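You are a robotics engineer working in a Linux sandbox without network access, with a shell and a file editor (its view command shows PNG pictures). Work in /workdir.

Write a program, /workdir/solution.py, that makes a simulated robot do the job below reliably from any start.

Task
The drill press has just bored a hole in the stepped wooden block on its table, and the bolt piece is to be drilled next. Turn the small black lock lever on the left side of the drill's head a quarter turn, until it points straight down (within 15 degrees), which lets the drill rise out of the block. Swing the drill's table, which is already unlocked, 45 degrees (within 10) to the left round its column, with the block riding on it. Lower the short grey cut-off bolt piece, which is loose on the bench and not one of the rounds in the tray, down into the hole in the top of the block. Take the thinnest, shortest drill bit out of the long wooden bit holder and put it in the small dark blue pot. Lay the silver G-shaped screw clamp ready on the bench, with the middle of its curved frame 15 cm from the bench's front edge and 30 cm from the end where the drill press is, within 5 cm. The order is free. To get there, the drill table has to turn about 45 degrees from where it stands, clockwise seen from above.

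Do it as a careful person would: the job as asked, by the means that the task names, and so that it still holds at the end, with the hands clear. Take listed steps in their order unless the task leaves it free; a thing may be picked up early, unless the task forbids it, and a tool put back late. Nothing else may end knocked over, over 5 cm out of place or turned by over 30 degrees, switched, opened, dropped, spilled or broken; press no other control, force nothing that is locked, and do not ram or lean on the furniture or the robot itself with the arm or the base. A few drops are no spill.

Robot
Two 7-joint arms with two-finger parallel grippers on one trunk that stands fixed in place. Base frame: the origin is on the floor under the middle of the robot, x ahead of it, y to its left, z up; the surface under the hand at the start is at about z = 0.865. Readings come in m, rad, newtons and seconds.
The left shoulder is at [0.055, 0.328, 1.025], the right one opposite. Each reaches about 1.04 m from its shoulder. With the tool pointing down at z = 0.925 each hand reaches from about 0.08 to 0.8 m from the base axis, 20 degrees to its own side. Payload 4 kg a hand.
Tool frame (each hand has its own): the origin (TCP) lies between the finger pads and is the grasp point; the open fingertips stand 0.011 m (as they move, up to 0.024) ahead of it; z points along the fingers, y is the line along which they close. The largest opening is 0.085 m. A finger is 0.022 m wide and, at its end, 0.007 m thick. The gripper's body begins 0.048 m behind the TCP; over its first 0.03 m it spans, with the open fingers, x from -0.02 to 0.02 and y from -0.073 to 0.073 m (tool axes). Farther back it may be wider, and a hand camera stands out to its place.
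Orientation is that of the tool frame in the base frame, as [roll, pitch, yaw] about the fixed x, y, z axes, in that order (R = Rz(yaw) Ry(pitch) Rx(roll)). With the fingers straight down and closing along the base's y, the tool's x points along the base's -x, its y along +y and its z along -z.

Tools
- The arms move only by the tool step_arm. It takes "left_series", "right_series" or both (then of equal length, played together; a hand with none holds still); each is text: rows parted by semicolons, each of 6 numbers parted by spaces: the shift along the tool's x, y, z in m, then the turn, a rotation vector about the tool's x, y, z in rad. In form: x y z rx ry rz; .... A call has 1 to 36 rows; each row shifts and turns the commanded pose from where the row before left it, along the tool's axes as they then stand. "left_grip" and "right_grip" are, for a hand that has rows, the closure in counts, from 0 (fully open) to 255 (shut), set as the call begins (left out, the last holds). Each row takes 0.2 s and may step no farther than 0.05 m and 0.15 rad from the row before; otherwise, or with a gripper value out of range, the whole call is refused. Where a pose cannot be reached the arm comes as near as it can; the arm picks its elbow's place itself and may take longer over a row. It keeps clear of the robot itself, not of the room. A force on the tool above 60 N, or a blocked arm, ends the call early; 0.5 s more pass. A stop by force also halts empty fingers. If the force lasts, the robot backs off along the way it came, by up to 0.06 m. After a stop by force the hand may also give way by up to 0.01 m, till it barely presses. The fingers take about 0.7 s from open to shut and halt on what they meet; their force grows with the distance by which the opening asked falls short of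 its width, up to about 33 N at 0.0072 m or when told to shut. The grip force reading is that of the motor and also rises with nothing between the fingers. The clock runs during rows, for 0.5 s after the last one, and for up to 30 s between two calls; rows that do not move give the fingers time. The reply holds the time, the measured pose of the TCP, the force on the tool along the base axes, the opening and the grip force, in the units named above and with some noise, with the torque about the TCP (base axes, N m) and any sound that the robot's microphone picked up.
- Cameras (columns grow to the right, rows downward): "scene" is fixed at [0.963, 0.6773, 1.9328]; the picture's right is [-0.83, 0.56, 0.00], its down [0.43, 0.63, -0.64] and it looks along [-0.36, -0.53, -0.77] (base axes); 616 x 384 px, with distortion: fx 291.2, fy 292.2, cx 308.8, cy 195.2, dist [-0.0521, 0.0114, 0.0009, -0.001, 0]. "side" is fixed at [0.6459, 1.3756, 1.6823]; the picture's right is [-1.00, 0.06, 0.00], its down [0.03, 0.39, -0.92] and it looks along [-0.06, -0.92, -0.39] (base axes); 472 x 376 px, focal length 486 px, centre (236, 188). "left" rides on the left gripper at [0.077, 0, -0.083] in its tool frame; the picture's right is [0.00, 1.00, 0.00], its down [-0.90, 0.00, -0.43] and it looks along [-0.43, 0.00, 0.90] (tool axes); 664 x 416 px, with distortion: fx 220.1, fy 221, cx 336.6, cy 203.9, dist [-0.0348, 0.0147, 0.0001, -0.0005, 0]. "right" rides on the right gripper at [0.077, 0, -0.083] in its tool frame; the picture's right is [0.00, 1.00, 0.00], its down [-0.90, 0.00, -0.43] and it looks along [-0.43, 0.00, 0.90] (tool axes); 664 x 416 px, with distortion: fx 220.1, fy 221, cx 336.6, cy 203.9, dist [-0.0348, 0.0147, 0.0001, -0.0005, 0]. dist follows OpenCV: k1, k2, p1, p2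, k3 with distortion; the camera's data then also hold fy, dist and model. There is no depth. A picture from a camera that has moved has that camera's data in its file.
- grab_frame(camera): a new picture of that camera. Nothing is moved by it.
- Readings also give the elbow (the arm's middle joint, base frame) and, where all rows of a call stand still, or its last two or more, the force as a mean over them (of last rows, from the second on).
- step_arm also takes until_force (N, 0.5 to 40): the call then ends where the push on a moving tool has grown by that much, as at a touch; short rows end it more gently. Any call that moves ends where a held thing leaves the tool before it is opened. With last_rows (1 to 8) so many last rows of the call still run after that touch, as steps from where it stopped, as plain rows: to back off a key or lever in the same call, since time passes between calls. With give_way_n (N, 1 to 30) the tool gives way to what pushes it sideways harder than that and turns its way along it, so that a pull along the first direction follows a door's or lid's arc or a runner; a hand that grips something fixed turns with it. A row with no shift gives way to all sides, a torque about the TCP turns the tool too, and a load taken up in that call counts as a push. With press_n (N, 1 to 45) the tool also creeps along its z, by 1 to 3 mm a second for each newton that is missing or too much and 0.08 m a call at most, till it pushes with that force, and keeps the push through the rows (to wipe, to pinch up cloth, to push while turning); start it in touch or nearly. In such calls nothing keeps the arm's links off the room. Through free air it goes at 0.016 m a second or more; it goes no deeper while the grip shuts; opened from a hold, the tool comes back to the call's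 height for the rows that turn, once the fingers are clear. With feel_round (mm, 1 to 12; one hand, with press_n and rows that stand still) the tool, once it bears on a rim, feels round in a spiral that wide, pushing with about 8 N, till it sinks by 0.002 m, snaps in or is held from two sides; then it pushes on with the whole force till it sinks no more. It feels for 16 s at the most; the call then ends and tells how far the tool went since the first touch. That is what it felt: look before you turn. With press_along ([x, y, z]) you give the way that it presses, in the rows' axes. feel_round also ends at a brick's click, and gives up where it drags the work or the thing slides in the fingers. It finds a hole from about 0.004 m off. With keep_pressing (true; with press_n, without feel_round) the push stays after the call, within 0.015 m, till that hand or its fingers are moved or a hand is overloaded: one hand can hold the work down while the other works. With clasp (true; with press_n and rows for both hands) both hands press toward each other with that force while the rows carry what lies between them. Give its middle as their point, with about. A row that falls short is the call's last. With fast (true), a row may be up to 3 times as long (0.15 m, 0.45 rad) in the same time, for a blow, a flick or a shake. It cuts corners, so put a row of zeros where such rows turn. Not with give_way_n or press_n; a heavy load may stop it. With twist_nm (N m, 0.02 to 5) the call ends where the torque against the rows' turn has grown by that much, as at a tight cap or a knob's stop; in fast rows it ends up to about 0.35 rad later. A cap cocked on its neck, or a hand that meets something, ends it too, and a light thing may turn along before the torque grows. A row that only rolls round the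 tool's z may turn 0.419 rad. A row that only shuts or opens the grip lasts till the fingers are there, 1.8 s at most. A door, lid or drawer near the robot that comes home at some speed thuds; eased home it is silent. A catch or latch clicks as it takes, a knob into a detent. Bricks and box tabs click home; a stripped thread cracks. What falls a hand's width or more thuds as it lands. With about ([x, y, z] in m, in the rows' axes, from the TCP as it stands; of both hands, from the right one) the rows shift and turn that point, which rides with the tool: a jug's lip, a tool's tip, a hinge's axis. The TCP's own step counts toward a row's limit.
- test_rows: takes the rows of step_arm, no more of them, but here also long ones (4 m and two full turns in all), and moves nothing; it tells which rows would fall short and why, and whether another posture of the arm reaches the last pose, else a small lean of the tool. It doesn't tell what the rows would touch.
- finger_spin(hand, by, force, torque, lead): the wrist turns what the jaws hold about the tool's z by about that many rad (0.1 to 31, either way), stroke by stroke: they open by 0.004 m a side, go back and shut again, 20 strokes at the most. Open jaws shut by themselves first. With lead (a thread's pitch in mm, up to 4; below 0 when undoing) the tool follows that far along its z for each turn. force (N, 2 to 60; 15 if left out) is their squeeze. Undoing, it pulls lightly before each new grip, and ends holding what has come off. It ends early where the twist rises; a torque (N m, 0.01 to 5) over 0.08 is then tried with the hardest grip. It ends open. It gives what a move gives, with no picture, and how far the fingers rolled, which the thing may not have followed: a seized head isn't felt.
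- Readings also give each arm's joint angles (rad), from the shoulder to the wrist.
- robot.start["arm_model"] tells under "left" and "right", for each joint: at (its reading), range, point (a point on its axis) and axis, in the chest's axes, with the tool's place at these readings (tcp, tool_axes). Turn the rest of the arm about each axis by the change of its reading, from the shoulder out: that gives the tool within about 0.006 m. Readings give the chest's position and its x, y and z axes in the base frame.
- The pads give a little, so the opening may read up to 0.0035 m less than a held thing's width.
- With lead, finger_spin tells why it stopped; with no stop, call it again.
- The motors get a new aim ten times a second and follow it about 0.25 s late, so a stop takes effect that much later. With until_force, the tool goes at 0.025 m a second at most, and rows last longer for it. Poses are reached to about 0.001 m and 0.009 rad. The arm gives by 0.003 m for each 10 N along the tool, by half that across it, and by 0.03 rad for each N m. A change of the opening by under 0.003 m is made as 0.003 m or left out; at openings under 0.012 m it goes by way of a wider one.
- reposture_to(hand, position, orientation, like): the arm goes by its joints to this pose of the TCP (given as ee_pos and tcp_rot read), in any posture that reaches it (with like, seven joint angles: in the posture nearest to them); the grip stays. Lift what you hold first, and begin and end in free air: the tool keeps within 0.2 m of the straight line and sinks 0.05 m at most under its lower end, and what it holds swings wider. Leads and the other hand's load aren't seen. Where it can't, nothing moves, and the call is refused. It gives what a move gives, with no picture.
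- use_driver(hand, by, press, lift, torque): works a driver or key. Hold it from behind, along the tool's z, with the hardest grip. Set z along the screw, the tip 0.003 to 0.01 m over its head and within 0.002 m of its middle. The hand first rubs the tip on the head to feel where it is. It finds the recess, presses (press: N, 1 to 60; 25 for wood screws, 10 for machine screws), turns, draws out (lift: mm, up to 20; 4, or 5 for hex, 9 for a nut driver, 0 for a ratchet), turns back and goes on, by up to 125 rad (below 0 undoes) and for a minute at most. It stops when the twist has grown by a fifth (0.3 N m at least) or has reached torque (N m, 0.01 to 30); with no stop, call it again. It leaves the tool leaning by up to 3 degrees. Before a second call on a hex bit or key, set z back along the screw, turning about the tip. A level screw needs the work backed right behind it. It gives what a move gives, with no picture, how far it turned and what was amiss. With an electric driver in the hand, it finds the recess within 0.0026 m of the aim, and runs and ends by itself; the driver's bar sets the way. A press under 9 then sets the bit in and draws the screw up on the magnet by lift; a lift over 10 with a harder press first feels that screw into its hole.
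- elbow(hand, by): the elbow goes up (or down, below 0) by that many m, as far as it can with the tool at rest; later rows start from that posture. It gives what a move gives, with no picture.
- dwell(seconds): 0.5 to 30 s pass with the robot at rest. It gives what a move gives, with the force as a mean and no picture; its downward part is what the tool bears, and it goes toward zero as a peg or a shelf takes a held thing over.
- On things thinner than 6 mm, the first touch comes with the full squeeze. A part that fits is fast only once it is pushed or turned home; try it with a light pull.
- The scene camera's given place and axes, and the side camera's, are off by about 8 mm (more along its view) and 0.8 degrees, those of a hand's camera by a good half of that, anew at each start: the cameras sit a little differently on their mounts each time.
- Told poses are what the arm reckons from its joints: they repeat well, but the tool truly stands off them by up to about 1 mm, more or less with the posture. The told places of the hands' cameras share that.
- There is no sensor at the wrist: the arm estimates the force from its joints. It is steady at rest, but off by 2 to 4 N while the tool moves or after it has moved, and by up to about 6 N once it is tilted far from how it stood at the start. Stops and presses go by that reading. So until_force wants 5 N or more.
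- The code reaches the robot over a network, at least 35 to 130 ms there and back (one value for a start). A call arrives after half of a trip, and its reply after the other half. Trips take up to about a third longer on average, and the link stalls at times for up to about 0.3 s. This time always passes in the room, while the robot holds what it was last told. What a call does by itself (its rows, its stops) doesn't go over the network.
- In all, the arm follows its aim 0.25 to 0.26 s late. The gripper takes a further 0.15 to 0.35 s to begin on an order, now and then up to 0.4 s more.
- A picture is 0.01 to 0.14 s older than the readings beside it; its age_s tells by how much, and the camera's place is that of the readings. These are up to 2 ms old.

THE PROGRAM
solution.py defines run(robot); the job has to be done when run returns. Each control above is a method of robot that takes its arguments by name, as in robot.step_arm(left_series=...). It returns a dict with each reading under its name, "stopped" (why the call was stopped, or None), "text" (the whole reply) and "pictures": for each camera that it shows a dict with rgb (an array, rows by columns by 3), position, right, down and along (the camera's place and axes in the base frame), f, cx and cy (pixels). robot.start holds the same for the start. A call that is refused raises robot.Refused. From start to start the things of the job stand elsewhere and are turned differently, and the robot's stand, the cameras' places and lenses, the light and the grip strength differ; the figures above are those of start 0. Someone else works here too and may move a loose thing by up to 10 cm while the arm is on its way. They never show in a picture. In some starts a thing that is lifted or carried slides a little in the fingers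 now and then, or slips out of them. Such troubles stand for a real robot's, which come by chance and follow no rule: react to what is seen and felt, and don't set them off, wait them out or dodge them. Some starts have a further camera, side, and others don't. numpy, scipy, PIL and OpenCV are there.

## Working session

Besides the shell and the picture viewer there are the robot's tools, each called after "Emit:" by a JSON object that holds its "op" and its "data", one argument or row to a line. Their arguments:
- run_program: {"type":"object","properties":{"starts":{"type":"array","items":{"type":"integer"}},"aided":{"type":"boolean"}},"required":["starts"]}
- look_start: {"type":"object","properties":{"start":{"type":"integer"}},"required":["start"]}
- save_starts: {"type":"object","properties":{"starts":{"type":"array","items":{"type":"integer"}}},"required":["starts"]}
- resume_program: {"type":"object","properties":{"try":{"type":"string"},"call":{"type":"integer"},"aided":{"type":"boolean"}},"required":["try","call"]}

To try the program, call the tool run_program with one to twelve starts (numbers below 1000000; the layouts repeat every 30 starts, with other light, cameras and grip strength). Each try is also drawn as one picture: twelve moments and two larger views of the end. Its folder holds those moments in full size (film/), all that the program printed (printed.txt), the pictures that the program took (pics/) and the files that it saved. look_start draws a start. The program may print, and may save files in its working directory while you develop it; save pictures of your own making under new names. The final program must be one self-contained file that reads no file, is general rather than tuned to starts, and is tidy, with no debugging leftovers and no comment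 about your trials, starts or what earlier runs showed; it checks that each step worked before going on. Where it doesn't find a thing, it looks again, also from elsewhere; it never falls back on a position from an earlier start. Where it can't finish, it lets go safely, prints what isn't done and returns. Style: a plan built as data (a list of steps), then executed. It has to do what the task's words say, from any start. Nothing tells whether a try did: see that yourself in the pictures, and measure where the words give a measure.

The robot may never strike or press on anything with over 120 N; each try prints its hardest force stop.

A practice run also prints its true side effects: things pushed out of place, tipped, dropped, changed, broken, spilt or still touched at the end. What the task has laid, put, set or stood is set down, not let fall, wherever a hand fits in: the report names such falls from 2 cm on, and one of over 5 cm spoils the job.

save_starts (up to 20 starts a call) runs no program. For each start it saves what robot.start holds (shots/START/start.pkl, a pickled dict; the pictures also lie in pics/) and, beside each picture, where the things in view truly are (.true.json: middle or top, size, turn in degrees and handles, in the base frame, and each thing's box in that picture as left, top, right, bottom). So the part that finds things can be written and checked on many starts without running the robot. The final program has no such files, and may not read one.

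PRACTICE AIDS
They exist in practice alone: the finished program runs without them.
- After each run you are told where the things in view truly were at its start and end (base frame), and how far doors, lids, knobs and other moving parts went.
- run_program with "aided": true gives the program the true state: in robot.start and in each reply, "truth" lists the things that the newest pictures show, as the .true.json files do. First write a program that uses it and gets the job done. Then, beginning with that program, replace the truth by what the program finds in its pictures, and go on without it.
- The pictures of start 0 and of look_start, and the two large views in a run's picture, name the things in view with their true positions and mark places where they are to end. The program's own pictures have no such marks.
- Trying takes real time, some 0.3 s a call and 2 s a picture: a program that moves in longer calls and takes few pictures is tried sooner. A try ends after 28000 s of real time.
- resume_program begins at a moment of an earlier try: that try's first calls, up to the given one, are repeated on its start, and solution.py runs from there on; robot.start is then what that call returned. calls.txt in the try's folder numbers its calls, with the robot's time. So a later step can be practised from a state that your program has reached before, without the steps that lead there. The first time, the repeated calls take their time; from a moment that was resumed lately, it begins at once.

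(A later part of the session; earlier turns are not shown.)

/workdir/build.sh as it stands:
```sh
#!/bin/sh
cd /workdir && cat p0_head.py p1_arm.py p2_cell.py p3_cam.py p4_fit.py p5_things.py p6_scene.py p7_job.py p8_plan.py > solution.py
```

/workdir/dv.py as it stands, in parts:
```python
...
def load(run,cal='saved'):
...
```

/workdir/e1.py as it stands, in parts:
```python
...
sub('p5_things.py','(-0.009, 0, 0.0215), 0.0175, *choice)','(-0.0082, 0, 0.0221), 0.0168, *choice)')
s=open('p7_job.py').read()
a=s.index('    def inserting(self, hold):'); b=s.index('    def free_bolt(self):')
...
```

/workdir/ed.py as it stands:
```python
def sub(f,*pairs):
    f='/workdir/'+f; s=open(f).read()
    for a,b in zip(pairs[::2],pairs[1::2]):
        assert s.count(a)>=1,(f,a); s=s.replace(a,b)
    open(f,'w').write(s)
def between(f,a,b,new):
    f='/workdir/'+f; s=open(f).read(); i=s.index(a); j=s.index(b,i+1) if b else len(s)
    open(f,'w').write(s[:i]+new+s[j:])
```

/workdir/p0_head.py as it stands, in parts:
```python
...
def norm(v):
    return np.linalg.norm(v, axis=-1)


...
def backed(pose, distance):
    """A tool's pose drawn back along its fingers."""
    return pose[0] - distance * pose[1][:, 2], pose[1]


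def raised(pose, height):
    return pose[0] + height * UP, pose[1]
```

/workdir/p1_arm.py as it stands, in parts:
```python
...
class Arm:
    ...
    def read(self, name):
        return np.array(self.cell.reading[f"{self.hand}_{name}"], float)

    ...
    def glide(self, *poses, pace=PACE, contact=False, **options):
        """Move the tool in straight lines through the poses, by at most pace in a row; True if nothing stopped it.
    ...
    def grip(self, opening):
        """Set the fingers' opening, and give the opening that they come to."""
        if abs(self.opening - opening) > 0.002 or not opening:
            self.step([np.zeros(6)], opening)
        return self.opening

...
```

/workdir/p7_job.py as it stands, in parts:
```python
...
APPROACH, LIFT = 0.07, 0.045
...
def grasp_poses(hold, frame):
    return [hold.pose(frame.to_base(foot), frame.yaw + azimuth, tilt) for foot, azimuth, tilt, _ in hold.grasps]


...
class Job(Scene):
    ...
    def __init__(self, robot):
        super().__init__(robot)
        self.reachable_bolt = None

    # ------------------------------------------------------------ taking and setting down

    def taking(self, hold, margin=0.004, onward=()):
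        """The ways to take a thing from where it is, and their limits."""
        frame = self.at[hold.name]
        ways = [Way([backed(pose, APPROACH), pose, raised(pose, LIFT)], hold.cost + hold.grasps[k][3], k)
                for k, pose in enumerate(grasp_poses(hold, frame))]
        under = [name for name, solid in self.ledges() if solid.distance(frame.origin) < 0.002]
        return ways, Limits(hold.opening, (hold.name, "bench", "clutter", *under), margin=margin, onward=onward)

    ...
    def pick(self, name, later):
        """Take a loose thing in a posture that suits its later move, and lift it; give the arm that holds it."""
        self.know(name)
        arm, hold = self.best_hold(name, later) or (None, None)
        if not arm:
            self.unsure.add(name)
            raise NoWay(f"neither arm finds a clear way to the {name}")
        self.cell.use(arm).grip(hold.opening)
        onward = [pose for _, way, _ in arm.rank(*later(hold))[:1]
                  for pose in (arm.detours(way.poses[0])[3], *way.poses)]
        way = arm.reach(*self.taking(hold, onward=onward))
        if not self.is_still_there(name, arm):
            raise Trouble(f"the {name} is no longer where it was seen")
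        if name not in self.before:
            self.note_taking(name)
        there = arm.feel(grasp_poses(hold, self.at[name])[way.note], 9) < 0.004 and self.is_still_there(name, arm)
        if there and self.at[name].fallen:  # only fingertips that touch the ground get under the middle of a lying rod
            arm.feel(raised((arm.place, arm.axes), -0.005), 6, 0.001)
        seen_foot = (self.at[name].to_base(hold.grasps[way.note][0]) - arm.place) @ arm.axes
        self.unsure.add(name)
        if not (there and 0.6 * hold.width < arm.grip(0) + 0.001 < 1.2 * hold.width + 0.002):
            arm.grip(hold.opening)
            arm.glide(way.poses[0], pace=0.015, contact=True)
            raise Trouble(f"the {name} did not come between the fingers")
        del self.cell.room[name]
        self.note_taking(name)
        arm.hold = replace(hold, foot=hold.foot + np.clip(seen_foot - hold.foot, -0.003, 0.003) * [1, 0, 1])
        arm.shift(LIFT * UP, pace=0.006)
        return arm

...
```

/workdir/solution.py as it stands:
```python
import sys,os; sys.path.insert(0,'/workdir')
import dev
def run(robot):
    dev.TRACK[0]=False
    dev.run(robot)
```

Emit:
{"op": "run_program", "data": {
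  "starts": [1,8,20,13,27],
  "aided": true
}}

```text
start 1: the program ran to its end; ended at 263 s after 133 calls; force stops 0; side effects: none; picture: runs/059_start1/film.png
truly, at the start (base frame, m): quill lock lever middle [0.66, -0.353, 1.272], turned to 90.0 degrees (shut 0.0, open 90.0); drill table middle [0.726, -0.397, 0.978], turned to 0.0 degrees (shut 0.0, open 60.0); cut-off bolt piece middle [0.391, -0.286, 0.878], turned 153.0 degrees; holding block bore top [0.702, -0.411, 1.009], turned -90.0 degrees; dip pot middle [0.867, -0.11, 0.89], turned -57.0 degrees; rusty screw clamp middle [0.602, 0.045, 0.877], turned -90.0 degrees; workbench top [0.7, 0.44, 0.865], turned -90.0 degrees; chuck sleeve middle [0.702, -0.411, 1.155], turned to 0.0 degrees (shut -290.0, open 700.0); vice screw middle [0.62, 0.269, 0.908], turned to -0.0 degrees (shut -4200.0, open 3540.0); 9.5 mm drill bit middle [0.702, -0.411, 1.089], turned -90.0 degrees; vice jaw middle [0.62, 0.36, 0.897], slid to -0.0 (shut -0.035, open 0.03); chuck collar middle [0.702, -0.411, 1.179], turned to -0.0 degrees (shut 0.0, open 360.0); drill vice middle [0.62, 0.347, 0.893], turned -90.0 degrees; split holding block middle [0.702, -0.405, 1.01], turned -90.0 degrees; quill middle [0.702, -0.411, 1.256], slid to -0.0 (shut -0.036, open 0.014); middle bench drawer middle [0.451, 0.37, 0.743], slid to 0.0 (shut 0.0, open 0.34)
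truly, at the end (base frame, m): quill lock lever middle [0.66, -0.353, 1.272], turned to 90.0 degrees (shut 0.0, open 90.0); drill table middle [0.726, -0.397, 0.978], turned to 0.0 degrees (shut 0.0, open 60.0); holding block bore top [0.702, -0.411, 1.009], turned -90.0 degrees; 3 mm drill bit middle [0.855, -0.102, 0.898], turned 21.0 degrees; dip pot middle [0.867, -0.11, 0.89], turned -57.0 degrees; rusty screw clamp middle [0.602, 0.045, 0.877], turned -90.0 degrees; workbench top [0.7, 0.44, 0.865], turned -90.0 degrees; steel round middle [0.769, -0.091, 0.874], turned -15.0 degrees; brass round middle [0.763, -0.122, 0.874], turned 70.0 degrees; steel round middle [0.74, -0.077, 0.874], turned 25.0 degrees; stock tray middle [0.76, -0.13, 0.873], turned -90.0 degrees; brass round middle [0.786, -0.151, 0.874], turned -8.0 degrees; aluminium round middle [0.733, -0.177, 0.874], turned 12.0 degrees; aluminium round middle [0.779, -0.184, 0.874], turned 100.0 degrees; clamp screw middle [0.565, -0.061, 0.878], turned to -0.0 degrees (shut -6120.0, open 10440.0); 12 mm drill bit middle [0.96, 0.064, 0.948], turned 30.0 degrees
truly, parts that move: quill lock lever turns from 0 (shut) to 90 (open) degrees: 90 at the start, 90 to 90 on the way, 90 at the end; drill table turns from 0 (shut) to 60 (open) degrees: 0 at the start, 0 to 0 on the way, 0 at the end; chuck sleeve turns from -290 (shut) to 700 (open) degrees: 0 at the start, 0 to 0 on the way, 0 at the end; vice screw turns from -4200 (shut) to 3540 (open) degrees: -0 at the start, -0 to -0 on the way, -0 at the end; vice jaw slides from -35 (shut) to 30 (open) mm: -0 at the start, -0 to -0 on the way, -0 at the end; chuck collar turns from 0 (shut) to 360 (open) degrees: -0 at the start, -0 to -0 on the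 way, -0 at the end; quill slides from -36 (shut) to 14 (open) mm: -0 at the start, -0 to -0 on the way, -0 at the end; middle bench drawer slides from 0 (shut) to 340 (open) mm: 0 at the start, 0 to 0 on the way, 0 at the end
put the bit in the pot: the bit slipped out of the fingers
undone []

start 8: the program ran to its end; ended at 366 s after 216 calls; force stops 0; side effects: none; picture: runs/059_start8/film.png
truly, at the start (base frame, m): quill lock lever middle [0.61, -0.203, 1.272], turned to 90.0 degrees (shut 0.0, open 90.0); drill table middle [0.676, -0.247, 0.978], turned to 0.0 degrees (shut 0.0, open 60.0); cut-off bolt piece middle [0.294, -0.138, 0.878], turned 105.0 degrees; holding block bore top [0.652, -0.261, 1.009], turned -90.0 degrees; dip pot middle [0.821, 0.024, 0.89], turned 24.0 degrees; rusty screw clamp middle [0.552, 0.195, 0.877], turned -90.0 degrees; workbench top [0.65, 0.59, 0.865], turned -90.0 degrees; start button middle [0.589, -0.247, 1.289], slid to -0.0 (shut 0.0, open 0.004); chuck sleeve middle [0.652, -0.261, 1.155], turned to 0.0 degrees (shut -290.0, open 700.0); 9.5 mm drill bit middle [0.652, -0.261, 1.089], turned -90.0 degrees; speed dial middle [0.582, -0.267, 1.319], turned to -0.0 degrees (shut 0.0, open 220.0); chuck collar middle [0.652, -0.261, 1.179], turned to -0.0 degrees (shut 0.0, open 360.0); vice screw middle [0.57, 0.419, 0.908], turned to -0.0 degrees (shut -4200.0, open 3540.0); quill middle [0.652, -0.261, 1.256], slid to -0.0 (shut -0.036, open 0.014); split holding block middle [0.652, -0.255, 1.01], turned -90.0 degrees; clamp pad middle [0.515, 0.184, 0.877], slid to 0.0 (shut -0.034, open 0.058)
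truly, at the end (base frame, m): quill lock lever middle [0.61, -0.203, 1.272], turned to 90.0 degrees (shut 0.0, open 90.0); drill table middle [0.676, -0.247, 0.978], turned to 0.0 degrees (shut 0.0, open 60.0); holding block bore top [0.652, -0.261, 1.009], turned -90.0 degrees; 3 mm drill bit middle [0.834, 0.023, 0.897], turned -98.0 degrees; dip pot middle [0.821, 0.024, 0.89], turned 24.0 degrees; rusty screw clamp middle [0.552, 0.195, 0.877], turned -90.0 degrees; workbench top [0.65, 0.59, 0.865], turned -90.0 degrees; steel round middle [0.719, 0.059, 0.874], turned -15.0 degrees; steel round middle [0.69, 0.073, 0.874], turned 25.0 degrees; brass round middle [0.713, 0.028, 0.874], turned 70.0 degrees; stock tray middle [0.71, 0.02, 0.873], turned -90.0 degrees; brass round middle [0.736, -0.001, 0.874], turned -8.0 degrees; aluminium round middle [0.729, -0.034, 0.874], turned 100.0 degrees; aluminium round middle [0.683, -0.027, 0.874], turned 12.0 degrees; 12 mm drill bit middle [0.91, 0.214, 0.948], turned 30.0 degrees; 10 mm drill bit middle [0.91, 0.248, 0.939], turned -50.0 degrees
truly, parts that move: quill lock lever turns from 0 (shut) to 90 (open) degrees: 90 at the start, 90 to 90 on the way, 90 at the end; drill table turns from 0 (shut) to 60 (open) degrees: 0 at the start, 0 to 0 on the way, 0 at the end; start button slides from 0 (shut) to 4 (open) mm: -0 at the start, -0 to -0 on the way, -0 at the end; chuck sleeve turns from -290 (shut) to 700 (open) degrees: 0 at the start, 0 to 0 on the way, 0 at the end; speed dial turns from 0 (shut) to 220 (open) degrees: -0 at the start, -0 to -0 on the way, -0 at the end; chuck collar turns from 0 (shut) to 360 (open) degrees: -0 at the start, -0 to -0 on the way, -0 at the end; vice screw turns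 from -4200 (shut) to 3540 (open) degrees: -0 at the start, -0 to -0 on the way, -0 at the end; quill slides from -36 (shut) to 14 (open) mm: -0 at the start, -0 to -0 on the way, -0 at the end
put the bit in the pot: the bit slipped out of the fingers
put the bit in the pot: the bit did not come between the fingers
put the bit in the pot: the bit did not come between the fingers
put the bit in the pot: the bit slipped out of the fingers
undone []

start 20: the program ran to its end; ended at 244 s after 131 calls; force stops 0; side effects: none; picture: runs/059_start20/film.png
truly, at the start (base frame, m): quill lock lever middle [0.61, -0.303, 1.272], turned to 90.0 degrees (shut 0.0, open 90.0); drill table middle [0.676, -0.347, 0.978], turned to 0.0 degrees (shut 0.0, open 60.0); cut-off bolt piece middle [0.627, -0.037, 0.878], turned -28.0 degrees; holding block bore top [0.652, -0.361, 1.009], turned -90.0 degrees; dip pot middle [0.833, -0.1, 0.89], turned -4.0 degrees; rusty screw clamp middle [0.552, 0.095, 0.877], turned -90.0 degrees; workbench top [0.65, 0.49, 0.865], turned -90.0 degrees; chuck sleeve middle [0.652, -0.361, 1.155], turned to 0.0 degrees (shut -290.0, open 700.0); 9.5 mm drill bit middle [0.652, -0.361, 1.089], turned -90.0 degrees; chuck collar middle [0.652, -0.361, 1.179], turned to -0.0 degrees (shut 0.0, open 360.0); speed dial middle [0.582, -0.367, 1.319], turned to -0.0 degrees (shut 0.0, open 220.0); vice screw middle [0.57, 0.319, 0.908], turned to -0.0 degrees (shut -4200.0, open 3540.0); split holding block middle [0.652, -0.355, 1.01], turned -90.0 degrees; quill middle [0.652, -0.361, 1.256], slid to -0.0 (shut -0.036, open 0.014); vice jaw middle [0.57, 0.41, 0.897], slid to -0.0 (shut -0.035, open 0.03); drill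 vice middle [0.57, 0.397, 0.893], turned -90.0 degrees
truly, at the end (base frame, m): quill lock lever middle [0.61, -0.303, 1.272], turned to 90.0 degrees (shut 0.0, open 90.0); drill table middle [0.676, -0.347, 0.978], turned to 0.0 degrees (shut 0.0, open 60.0); cut-off bolt piece middle [0.627, -0.037, 0.878], turned -28.0 degrees; holding block bore top [0.652, -0.361, 1.009], turned -90.0 degrees; 3 mm drill bit middle [0.839, -0.108, 0.896], turned 18.0 degrees; dip pot middle [0.833, -0.1, 0.89], turned -4.0 degrees; rusty screw clamp middle [0.552, 0.095, 0.877], turned -90.0 degrees; workbench top [0.65, 0.49, 0.865], turned -90.0 degrees; brass round middle [0.736, -0.101, 0.874], turned -8.0 degrees; brass round middle [0.713, -0.072, 0.874], turned 70.0 degrees; aluminium round middle [0.729, -0.134, 0.874], turned 100.0 degrees; stock tray middle [0.71, -0.08, 0.873], turned -90.0 degrees; steel round middle [0.719, -0.041, 0.874], turned -15.0 degrees; aluminium round middle [0.683, -0.127, 0.874], turned 12.0 degrees; steel round middle [0.69, -0.027, 0.874], turned 25.0 degrees; drill press cord middle [0.968, -0.198, 0.968]
truly, parts that move: quill lock lever turns from 0 (shut) to 90 (open) degrees: 90 at the start, 90 to 90 on the way, 90 at the end; drill table turns from 0 (shut) to 60 (open) degrees: 0 at the start, 0 to 0 on the way, 0 at the end; chuck sleeve turns from -290 (shut) to 700 (open) degrees: 0 at the start, 0 to 0 on the way, 0 at the end; chuck collar turns from 0 (shut) to 360 (open) degrees: -0 at the start, -0 to -0 on the way, -0 at the end; speed dial turns from 0 (shut) to 220 (open) degrees: -0 at the start, -0 to -0 on the way, -0 at the end; vice screw turns from -4200 (shut) to 3540 (open) degrees: -0 at the start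, -0 to -0 on the way, -0 at the end; quill slides from -36 (shut) to 14 (open) mm: -0 at the start, -0 to -0 on the way, -0 at the end; vice jaw slides from -35 (shut) to 30 (open) mm: -0 at the start, -0 to -0 on the way, -0 at the end
put the bit in the pot: the bit slipped out of the fingers
undone []

start 13: the program ran to its end; ended at 229 s after 120 calls; force stops 0; side effects: none; picture: runs/059_start13/film.png
truly, at the start (base frame, m): quill lock lever middle [0.61, -0.303, 1.272], turned to 90.0 degrees (shut 0.0, open 90.0); drill table middle [0.676, -0.347, 0.978], turned to 0.0 degrees (shut 0.0, open 60.0); cut-off bolt piece middle [0.349, -0.202, 0.878], turned -71.0 degrees; holding block bore top [0.652, -0.361, 1.009], turned -90.0 degrees; 3 mm drill bit middle [0.91, 0.386, 0.903], turned 30.0 degrees; dip pot middle [0.816, -0.09, 0.89], turned -26.0 degrees; rusty screw clamp middle [0.552, 0.095, 0.877], turned -90.0 degrees; workbench top [0.65, 0.49, 0.865], turned -90.0 degrees; start button middle [0.589, -0.347, 1.289], slid to -0.0 (shut 0.0, open 0.004); chuck sleeve middle [0.652, -0.361, 1.155], turned to 0.0 degrees (shut -290.0, open 700.0); 9.5 mm drill bit middle [0.652, -0.361, 1.089], turned -90.0 degrees; chuck collar middle [0.652, -0.361, 1.179], turned to -0.0 degrees (shut 0.0, open 360.0); speed dial middle [0.582, -0.367, 1.319], turned to -0.0 degrees (shut 0.0, open 220.0); vice screw middle [0.57, 0.319, 0.908], turned to -0.0 degrees (shut -4200.0, open 3540.0); split holding block middle [0.652, -0.355, 1.01], turned -90.0 degrees; quill middle [0.652, -0.361, 1.256], slid to -0.0 (shut -0.036, open 0.014)
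truly, at the end (base frame, m): quill lock lever middle [0.61, -0.303, 1.272], turned to 90.0 degrees (shut 0.0, open 90.0); drill table middle [0.676, -0.347, 0.978], turned to 0.0 degrees (shut 0.0, open 60.0); cut-off bolt piece middle [0.349, -0.202, 0.878], turned -71.0 degrees; holding block bore top [0.652, -0.361, 1.009], turned -90.0 degrees; 3 mm drill bit middle [0.82, -0.101, 0.897], turned -60.0 degrees; dip pot middle [0.816, -0.09, 0.89], turned -26.0 degrees; rusty screw clamp middle [0.552, 0.095, 0.877], turned -90.0 degrees; workbench top [0.65, 0.49, 0.865], turned -90.0 degrees; brass round middle [0.713, -0.072, 0.874], turned 70.0 degrees; brass round middle [0.736, -0.101, 0.874], turned -8.0 degrees; stock tray middle [0.71, -0.08, 0.873], turned -90.0 degrees; steel round middle [0.719, -0.041, 0.874], turned -15.0 degrees; aluminium round middle [0.683, -0.127, 0.874], turned 12.0 degrees; aluminium round middle [0.729, -0.134, 0.874], turned 100.0 degrees; steel round middle [0.69, -0.027, 0.874], turned 25.0 degrees; clamp screw middle [0.515, -0.011, 0.878], turned to -0.0 degrees (shut -6120.0, open 10440.0)
truly, parts that move: quill lock lever turns from 0 (shut) to 90 (open) degrees: 90 at the start, 90 to 90 on the way, 90 at the end; drill table turns from 0 (shut) to 60 (open) degrees: 0 at the start, 0 to 0 on the way, 0 at the end; start button slides from 0 (shut) to 4 (open) mm: -0 at the start, -0 to -0 on the way, -0 at the end; chuck sleeve turns from -290 (shut) to 700 (open) degrees: 0 at the start, 0 to 0 on the way, 0 at the end; chuck collar turns from 0 (shut) to 360 (open) degrees: -0 at the start, -0 to -0 on the way, -0 at the end; speed dial turns from 0 (shut) to 220 (open) degrees: -0 at the start, -0 to -0 on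 the way, -0 at the end; vice screw turns from -4200 (shut) to 3540 (open) degrees: -0 at the start, -0 to -0 on the way, -0 at the end; quill slides from -36 (shut) to 14 (open) mm: -0 at the start, -0 to -0 on the way, -0 at the end
put the bit in the pot: the bit slipped out of the fingers
undone []

start 27: the program ran to its end; ended at 517 s after 323 calls; force stops 0; side effects: bit was dropped, not set down; picture: runs/059_start27/film.png
truly, at the start (base frame, m): quill lock lever middle [0.61, -0.403, 1.272], turned to 90.0 degrees (shut 0.0, open 90.0); drill table middle [0.676, -0.447, 0.978], turned to 0.0 degrees (shut 0.0, open 60.0); cut-off bolt piece middle [0.582, -0.116, 0.878], turned -4.0 degrees; holding block bore top [0.652, -0.461, 1.009], turned -90.0 degrees; dip pot middle [0.834, 0.1, 0.89], turned -144.0 degrees; rusty screw clamp middle [0.552, -0.005, 0.877], turned -90.0 degrees; workbench top [0.65, 0.39, 0.865], turned -90.0 degrees; start button middle [0.589, -0.447, 1.289], slid to -0.0 (shut 0.0, open 0.004); vice jaw middle [0.57, 0.31, 0.897], slid to -0.0 (shut -0.035, open 0.03); chuck sleeve middle [0.652, -0.461, 1.155], turned to 0.0 degrees (shut -290.0, open 700.0); 9.5 mm drill bit middle [0.652, -0.461, 1.089], turned -90.0 degrees; chuck collar middle [0.652, -0.461, 1.179], turned to -0.0 degrees (shut 0.0, open 360.0); speed dial middle [0.582, -0.467, 1.319], turned to -0.0 degrees (shut 0.0, open 220.0); vice screw middle [0.57, 0.219, 0.908], turned to -0.0 degrees (shut -4200.0, open 3540.0); drill vice middle [0.57, 0.297, 0.893], turned -90.0 degrees; split holding block middle [0.652, -0.455, 1.01], turned -90.0 degrees
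truly, at the end (base frame, m): quill lock lever middle [0.61, -0.403, 1.272], turned to 90.0 degrees (shut 0.0, open 90.0); drill table middle [0.676, -0.447, 0.978], turned to 0.0 degrees (shut 0.0, open 60.0); holding block bore top [0.652, -0.461, 1.009], turned -90.0 degrees; 3 mm drill bit middle [0.81, 0.269, 0.866], turned 13.0 degrees; dip pot middle [0.834, 0.1, 0.89], turned -144.0 degrees; rusty screw clamp middle [0.552, -0.005, 0.877], turned -90.0 degrees; safety goggles middle [0.831, 0.401, 0.902], turned -86.0 degrees; 4 mm drill bit middle [0.91, 0.252, 0.91], turned 70.0 degrees; aluminium flat bar middle [0.72, 0.21, 0.87], turned -70.0 degrees; 5 mm drill bit middle [0.91, 0.218, 0.916], turned 110.0 degrees; 6 mm drill bit middle [0.91, 0.184, 0.919], turned 150.0 degrees; 7 mm drill bit middle [0.91, 0.15, 0.927], turned -170.0 degrees; drill bit stand middle [0.91, 0.15, 0.882], turned -90.0 degrees; centre punch middle [0.76, 0.1, 0.869], turned 0.0 degrees; vice jaw middle [0.57, 0.31, 0.897], slid to -0.0 (shut -0.035, open 0.03); 8 mm drill bit middle [0.91, 0.116, 0.931], turned -130.0 degrees
truly, parts that move: quill lock lever turns from 0 (shut) to 90 (open) degrees: 90 at the start, 90 to 90 on the way, 90 at the end; drill table turns from 0 (shut) to 60 (open) degrees: 0 at the start, 0 to 0 on the way, 0 at the end; start button slides from 0 (shut) to 4 (open) mm: -0 at the start, -0 to -0 on the way, -0 at the end; vice jaw slides from -35 (shut) to 30 (open) mm: -0 at the start, -0 to -0 on the way, -0 at the end; chuck sleeve turns from -290 (shut) to 700 (open) degrees: 0 at the start, 0 to 0 on the way, 0 at the end; chuck collar turns from 0 (shut) to 360 (open) degrees: -0 at the start, -0 to -0 on the way, -0 at the end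; speed dial turns from 0 (shut) to 220 (open) degrees: -0 at the start, -0 to -0 on the way, -0 at the end; vice screw turns from -4200 (shut) to 3540 (open) degrees: -0 at the start, -0 to -0 on the way, -0 at the end
put the bit in the pot: the bit slipped out of the fingers
put the bit in the pot: the bit did not come between the fingers
put the bit in the pot: the bit did not come between the fingers
put the bit in the pot: the bit did not come between the fingers
put the bit in the pot: the bit did not come between the fingers
put the bit in the pot: the bit did not come between the fingers
put the bit in the pot: the bit did not come between the fingers
put the bit in the pot: the bit did not come between the fingers
put the bit in the pot: the bit did not come between the fingers
put the bit in the pot: the bit did not come between the fingers
put the bit in the pot: the bit did not come between the fingers
undone ['put the bit in the pot']
```

```bash
cd /workdir && for s in 27 8; do echo "== $s"; awk '/DROPPING/{f=1} f' runs/059_start$s/log.txt | grep -E "reach l 10 ways|step l|TROUBLE|HELD|MOVED|recheck|note bit" | awk '/reach l 10/{p=1} p{print} /TROUBLE/{p=0}' | sed -e 's/stopped in row \([0-9]*\).*left the tool.*/LEFT row \1/; s/stopped in row.*/STOP/; s/vs foot \[[^]]*\]//; s/ cost.*//; s/  */ /g' | cut -c1-120 | head -32; done; grep -o "safety goggles[^;]*" runs/059_start27/*.txt | head -2; python - <<'EOF'
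import pickle
f=open('/workdir/runs/059_start27/shots.pkl','rb'); last=None
while True:
    try: r=pickle.load(f)
    except EOFError: break
    t=(r[6] or {}).get('safety goggles')
    if t and t!=last: print(r[7][:50],t); last=t
EOF
```

```text
== 27
[103 186s] reach l 10 ways az -66 p 54
[105 187s] recheck ok cpu0.1
[105 187s] note bit [0.81 0.2681 0.865 ] 103.6 FALLEN err [-0. -0.9] true [0.81 0.269 0.866] yaw 13.0 tilt 90 cpu0.0
[106 192s] step l [0.8063 0.2773 0.9004] F [ 0.8 -1.5 -0.3] w 0.0244 f0 {'until_force': 9} STOP
[107 193s] step l [0.7916 0.3115 0.9464] F [-0.3 -0.6 -1.3] w 0.0244 f0 
[107 193s] TROUBLE the bit did not come between the fingers
[127 222s] reach l 10 ways az -67 p 54
[129 224s] recheck ok cpu0.1
[129 224s] note bit [0.8101 0.2688 0.865 ] 103.2 FALLEN err [ 0.1 -0.2] true [0.81 0.269 0.866] yaw 13.0 tilt 90 cpu0.0
[130 228s] step l [0.8069 0.2782 0.9006] F [ 0.5 -1. -0.1] w 0.0252 f0 {'until_force': 9} STOP
[131 229s] step l [0.7917 0.3115 0.9469] F [-0.7 0.3 -2.8] w 0.0252 f0 
[131 229s] TROUBLE the bit did not come between the fingers
[151 258s] reach l 10 ways az -67 p 54
[153 260s] recheck ok cpu0.1
[153 260s] note bit [0.8102 0.2687 0.865 ] 103.1 FALLEN err [ 0.2 -0.3] true [0.81 0.269 0.866] yaw 13.0 tilt 90 cpu0.0
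[154 264s] step l [0.8087 0.2761 0.9 ] F [ 0. -0.3 -2.3] w 0.0252 f0 {'until_force': 9} STOP
[155 266s] step l [0.7927 0.3104 0.9482] F [ 1.4 -1.8 -1.3] w 0.0252 f0 
[155 266s] TROUBLE the bit did not come between the fingers
[175 295s] reach l 10 ways az -67 p 54
[177 296s] recheck ok cpu0.1
[177 296s] note bit [0.81 0.2688 0.865 ] 103.4 FALLEN err [ 0. -0.2] true [0.81 0.269 0.866] yaw 13.0 tilt 90 cpu0.0
[178 301s] step l [0.8088 0.2767 0.899 ] F [ 0.3 -1.1 -3. ] w 0.0252 f0 {'until_force': 9} STOP
[179 303s] step l [0.7923 0.3109 0.9481] F [ 0.6 -0.7 -2.9] w 0.0252 f0 
[179 303s] TROUBLE the bit did not come between the fingers
[199 331s] reach l 10 ways az -67 p 54
[201 332s] recheck ok cpu0.1
[201 332s] note bit [0.8103 0.2683 0.865 ] 103.5 FALLEN err [ 0.3 -0.7] true [0.81 0.269 0.866] yaw 13.0 tilt 90 cpu0.0
[202 336s] step l [0.8086 0.2744 0.9002] F [ 1.2 -2.1 -0.5] w 0.0256 f0 {'until_force': 9} STOP
[203 338s] step l [0.7924 0.311 0.9472] F [ 2.2 -1.3 -1.4] w 0.0256 f0 
[203 338s] TROUBLE the bit did not come between the fingers
[223 366s] reach l 10 ways az -67 p 54
[225 367s] recheck ok cpu0.1
== 8
[96 183s] reach l 10 ways az -55 p 54
[98 184s] recheck ok cpu0.1
[98 184s] note bit [0.8106 0.3995 0.865 ] 104.9 FALLEN err [-0.4 -0.5] true [0.811 0.4 0.866] yaw 15.0 tilt 90 cpu0.0
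[99 188s] step l [0.8082 0.403 0.8914] F [-1.4 0.5 7.8] w 0.0247 f0 {'until_force': 9} 
[101 189s] recheck ok cpu0.1
[101 189s] note bit [0.8099 0.3995 0.865 ] 105.6 FALLEN err [-1.1 -0.5] true [0.811 0.4 0.866] yaw 15.0 tilt 90 cpu0.0
[102 191s] step l [0.8083 0.4031 0.8913] F [-2.4 0.3 12.8] w 0.0252 f1 {'until_force': 6} 
[103 192s] step l [0.8097 0.4028 0.8937] F [ 0.1 -1.2 10.1] w 0.0000 f22 {'left_grip': 255} 
[104 195s] step l [0.8107 0.4017 0.893 ] F [-0.8 0.6 3.2] w 0.0247 f0 {'left_grip': 180} 
[105 196s] step l [0.7812 0.4389 0.9386] F [-1.5 -0.7 1. ] w 0.0247 f0 
[105 196s] TROUBLE the bit did not come between the fingers
[125 225s] reach l 10 ways az -58 p 54
[127 226s] recheck ok cpu0.1
[127 226s] note bit [0.8131 0.4043 0.865 ] 122.4 FALLEN err [0.1 0.3] true [0.813 0.404 0.866] yaw -148.0 tilt 90 cpu0.0
[128 230s] MOVED bit [0.813 0.404 0.866] -> [0.758 0.432 0.866] tilt 90 yaw 31.0
[128 230s] step l [0.8093 0.4087 0.8914] F [-2.7 1.4 3.5] w 0.0252 f0 {'until_force': 9} 
[130 231s] recheck FAILED cpu0.1
[131 233s] step l [0.7884 0.4448 0.9466] F [ 1.2 -1.1 1.1] w 0.0252 f0 
[131 233s] TROUBLE the bit did not come between the fingers
[159 272s] reach l 10 ways az -60 p 54
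[161 273s] recheck ok cpu0.1
[161 273s] note bit [0.7566 0.4339 0.865 ] 119.8 FALLEN err [-1.4 1.9] true [0.758 0.432 0.866] yaw 31.0 tilt 90 cpu0.0
[162 278s] step l [0.7539 0.4373 0.8914] F [ 1.5 -0.5 2.3] w 0.0255 f0 {'until_force': 9} 
[164 278s] recheck ok cpu0.1
[164 278s] note bit [0.757 0.4327 0.865 ] 120.6 FALLEN err [-1. 0.7] true [0.758 0.432 0.866] yaw 31.0 tilt 90 cpu0.0
[165 281s] step l [0.7538 0.4376 0.8914] F [1.8 0. 2.4] w 0.0255 f0 {'until_force': 6} STOP
[166 282s] step l [0.7538 0.4377 0.8916] F [0.1 0.6 3.7] w 0.0029 f28 {'left_grip': 255} 
[167 284s] HELD bit [-37. -1. 59.] tilt 90 yaw 30.0 w 0.0000 T 
[167 284s] step l [0.7534 0.4374 0.9354] F [0.5 0.9 3.6] w 0.0000 f26 LEFT row 8
[167 284s] TROUBLE the bit slipped out of the fingers
[189 317s] reach l 10 ways az -60 p 54
[191 318s] recheck ok cpu0.1
64 move_bit/pick/pick/is_still_there {'name': 'safety goggles', 'centre': [0.82, 0.41, 0.902], 'size': [0.164, 0.159, 0.076], 'yaw': -90.0, 'tilt': 1, 'foot_top_z': [0.864, 0.941]}
116 move_bit/see_bit/see_holder/views_of {'name': 'safety goggles', 'centre': [0.821, 0.41, 0.902], 'size': [0.164, 0.159, 0.076], 'yaw': -90.0, 'tilt': 1, 'foot_top_z': [0.864, 0.941]}
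140 move_bit/see_bit/see_holder/views_of {'name': 'safety goggles', 'centre': [0.82, 0.408, 0.902], 'size': [0.164, 0.159, 0.076], 'yaw': -89.0, 'tilt': 1, 'foot_top_z': [0.864, 0.941]}
164 move_bit/see_bit/see_holder/views_of {'name': 'safety goggles', 'centre': [0.824, 0.406, 0.902], 'size': [0.164, 0.159, 0.076], 'yaw': -89.0, 'tilt': 1, 'foot_top_z': [0.864, 0.941]}
188 move_bit/see_bit/see_holder/views_of {'name': 'safety goggles', 'centre': [0.826, 0.406, 0.902], 'size': [0.164, 0.159, 0.076], 'yaw': -89.0, 'tilt': 1, 'foot_top_z': [0.864, 0.941]}
212 move_bit/see_bit/see_holder/views_of {'name': 'safety goggles', 'centre': [0.827, 0.404, 0.902], 'size': [0.164, 0.159, 0.076], 'yaw': -87.0, 'tilt': 1, 'foot_top_z': [0.864, 0.941]}
236 move_bit/see_bit/see_holder/views_of {'name': 'safety goggles', 'centre': [0.825, 0.405, 0.902], 'size': [0.164, 0.159, 0.076], 'yaw': -86.0, 'tilt': 1, 'foot_top_z': [0.864, 0.941]}
260 move_bit/see_bit/see_holder/views_of {'name': 'safety goggles', 'centre': [0.827, 0.405, 0.902], 'size': [0.164, 0.159, 0.076], 'yaw': -87.0, 'tilt': 1, 'foot_top_z': [0.864, 0.941]}
284 move_bit/see_bit/see_holder/views_of {'name': 'safety goggles', 'centre': [0.83, 0.404, 0.902], 'size': [0.164, 0.159, 0.076], 'yaw': -87.0, 'tilt': 1, 'foot_top_z': [0.864, 0.941]}
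308 move_bit/see_bit/see_holder/views_of {'name': 'safety goggles', 'centre': [0.831, 0.403, 0.902], 'size': [0.164, 0.159, 0.076], 'yaw': -86.0, 'tilt': 1, 'foot_top_z': [0.864, 0.941]}
```

```bash
cd /workdir && python - <<'EOF'
from ed import sub
sub('p7_job.py','''        self.reachable_bolt = None
''','''        self.reachable_bolt = None
        self.misses = []
''','''        """The ways to take a thing from where it is, and their limits."""
        frame = self.at[hold.name]
        ways = [Way([backed(pose, APPROACH), pose, raised(pose, LIFT)], hold.cost + hold.grasps[k][3], k)
                for k, pose in enumerate(grasp_poses(hold, frame))]
''','''        """The ways to take a thing from where it is, and their limits. Ways like one that has missed cost more."""
        frame, ways = self.at[hold.name], []
        for k, pose in enumerate(grasp_poses(hold, frame)):
            before = backed(pose, APPROACH)
            missed = sum(norm(before[0] - place) < 0.017 for place in self.misses)
            ways.append(Way([before, pose, raised(pose, LIFT)], hold.cost + hold.grasps[k][3] + 2 * missed, k))
''','''            arm.grip(hold.opening)
            arm.glide(way.poses[0], pace=0.015, contact=True)
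''','''            self.misses.append(way.poses[0][0])
            arm.grip(hold.opening)
            arm.glide(way.poses[0], pace=0.015, contact=True)
''')
EOF
sed -n 22,82p p7_job.py; awk 'length>120{print FILENAME": "FNR}' p*.py
python - <<'EOF'
import json
json.dump([{"bit":[["holder",-0.11,-0.02,0.07]],"only":["find","put"]}],open('/workdir/drops.json','w'))
EOF
head -1 runs/059_start27/log.txt
```

```text
def setting(frames, hold):
    """The ways to set a held thing down at one of these frames, the first by preference, and their limits."""
    ways = [Way([raised(pose, LIFT), pose], 0.3 * k, frame)
            for k, frame in enumerate(frames) for pose in grasp_poses(hold, frame)]
    return ways, Limits(hold.width, (hold.name, "bench", "clutter", "holder"), hold)


class Job(Scene):
    """The steps of the job, and what tells that each of them is done."""

    def __init__(self, robot):
        super().__init__(robot)
        self.reachable_bolt = None
        self.misses = []

    # ------------------------------------------------------------ taking and setting down

    def taking(self, hold, margin=0.004, onward=()):
        """The ways to take a thing from where it is, and their limits. Ways like one that has missed cost more."""
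        frame, ways = self.at[hold.name], []
        for k, pose in enumerate(grasp_poses(hold, frame)):
            before = backed(pose, APPROACH)
            missed = sum(norm(before[0] - place) < 0.017 for place in self.misses)
            ways.append(Way([before, pose, raised(pose, LIFT)], hold.cost + hold.grasps[k][3] + 2 * missed, k))
        under = [name for name, solid in self.ledges() if solid.distance(frame.origin) < 0.002]
        return ways, Limits(hold.opening, (hold.name, "bench", "clutter", *under), margin=margin, onward=onward)

    def best_hold(self, name, later, margin=0.004):
        """The arm and the hold that suit best both the taking of a thing and its later move, or None."""
        holds = HOLDS[name][self.at[name].fallen]
        return self.cell.cheapest({hold: [self.taking(hold, margin), later(hold)] for hold in holds})

    def pick(self, name, later):
        """Take a loose thing in a posture that suits its later move, and lift it; give the arm that holds it."""
        self.know(name)
        arm, hold = self.best_hold(name, later) or (None, None)
        if not arm:
            self.unsure.add(name)
            raise NoWay(f"neither arm finds a clear way to the {name}")
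        self.cell.use(arm).grip(hold.opening)
        onward = [pose for _, way, _ in arm.rank(*later(hold))[:1]
                  for pose in (arm.detours(way.poses[0])[3], *way.poses)]
        way = arm.reach(*self.taking(hold, onward=onward))
        if not self.is_still_there(name, arm):
            raise Trouble(f"the {name} is no longer where it was seen")
        if name not in self.before:
            self.note_taking(name)
        there = arm.feel(grasp_poses(hold, self.at[name])[way.note], 9) < 0.004 and self.is_still_there(name, arm)
        if there and self.at[name].fallen:  # only fingertips that touch the ground get under the middle of a lying rod
            arm.feel(raised((arm.place, arm.axes), -0.005), 6, 0.001)
        seen_foot = (self.at[name].to_base(hold.grasps[way.note][0]) - arm.place) @ arm.axes
        self.unsure.add(name)
        if not (there and 0.6 * hold.width < arm.grip(0) + 0.001 < 1.2 * hold.width + 0.002):
            self.misses.append(way.poses[0][0])
            arm.grip(hold.opening)
            arm.glide(way.poses[0], pace=0.015, contact=True)
            raise Trouble(f"the {name} did not come between the fingers")
        del self.cell.room[name]
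        self.note_taking(name)
[0 0s] DROPS {'bit': [['holder', -0.09, -0.06, 0.06]], 'only': ['find', 'put']}
```

```bash
cd /workdir && echo '[]' > drops.json && ./build.sh && python -m pyflakes solution.py 2>&1 | head; python -c "import ast;ast.parse(open('solution.py').read())"; export OMP_NUM_THREADS=1; (python fake.py 3 23 & python fake.py 12 26; wait) | cut -c1-220; cp solution.py old/final_060.py; wc -l solution.py; grep -nE "open\(|pickle|import (os|sys)|truth|start [0-9]" solution.py
```

```text
python3.13: No module named pyflakes
12  undone [] t 293 cpu 26 calls 145 swings 7 ['bolt(right,50,0)', 'bolt(right,50,0)', 'bit(left,42,0)', 'clamp(left,90,0.0)'] foot 0.007 az -58 p 42 q4 1.62
3  undone [] t 285 cpu 31 calls 142 swings 4 ['bolt(right,50,0)', 'bolt(right,50,0)', 'bit(left,42,0)', 'clamp(left,90,0.0)'] foot 0.010 az -10 p 25 q4 0.63
26  undone [] t 293 cpu 28 calls 145 swings 6 ['bolt(right,50,0)', 'bolt(right,50,0)', 'bit(left,42,0)', 'clamp(right,90,0.0)'] foot 0.034 az 2 p 35 q4 0.35
23  undone [] t 291 cpu 27 calls 145 swings 5 ['bolt(right,50,0)', 'bolt(right,50,0)', 'bit(left,30,0.5)', 'clamp(right,90,0.0)'] foot 0.034 az 2 p 35 q4 0.36
2053 solution.py
```

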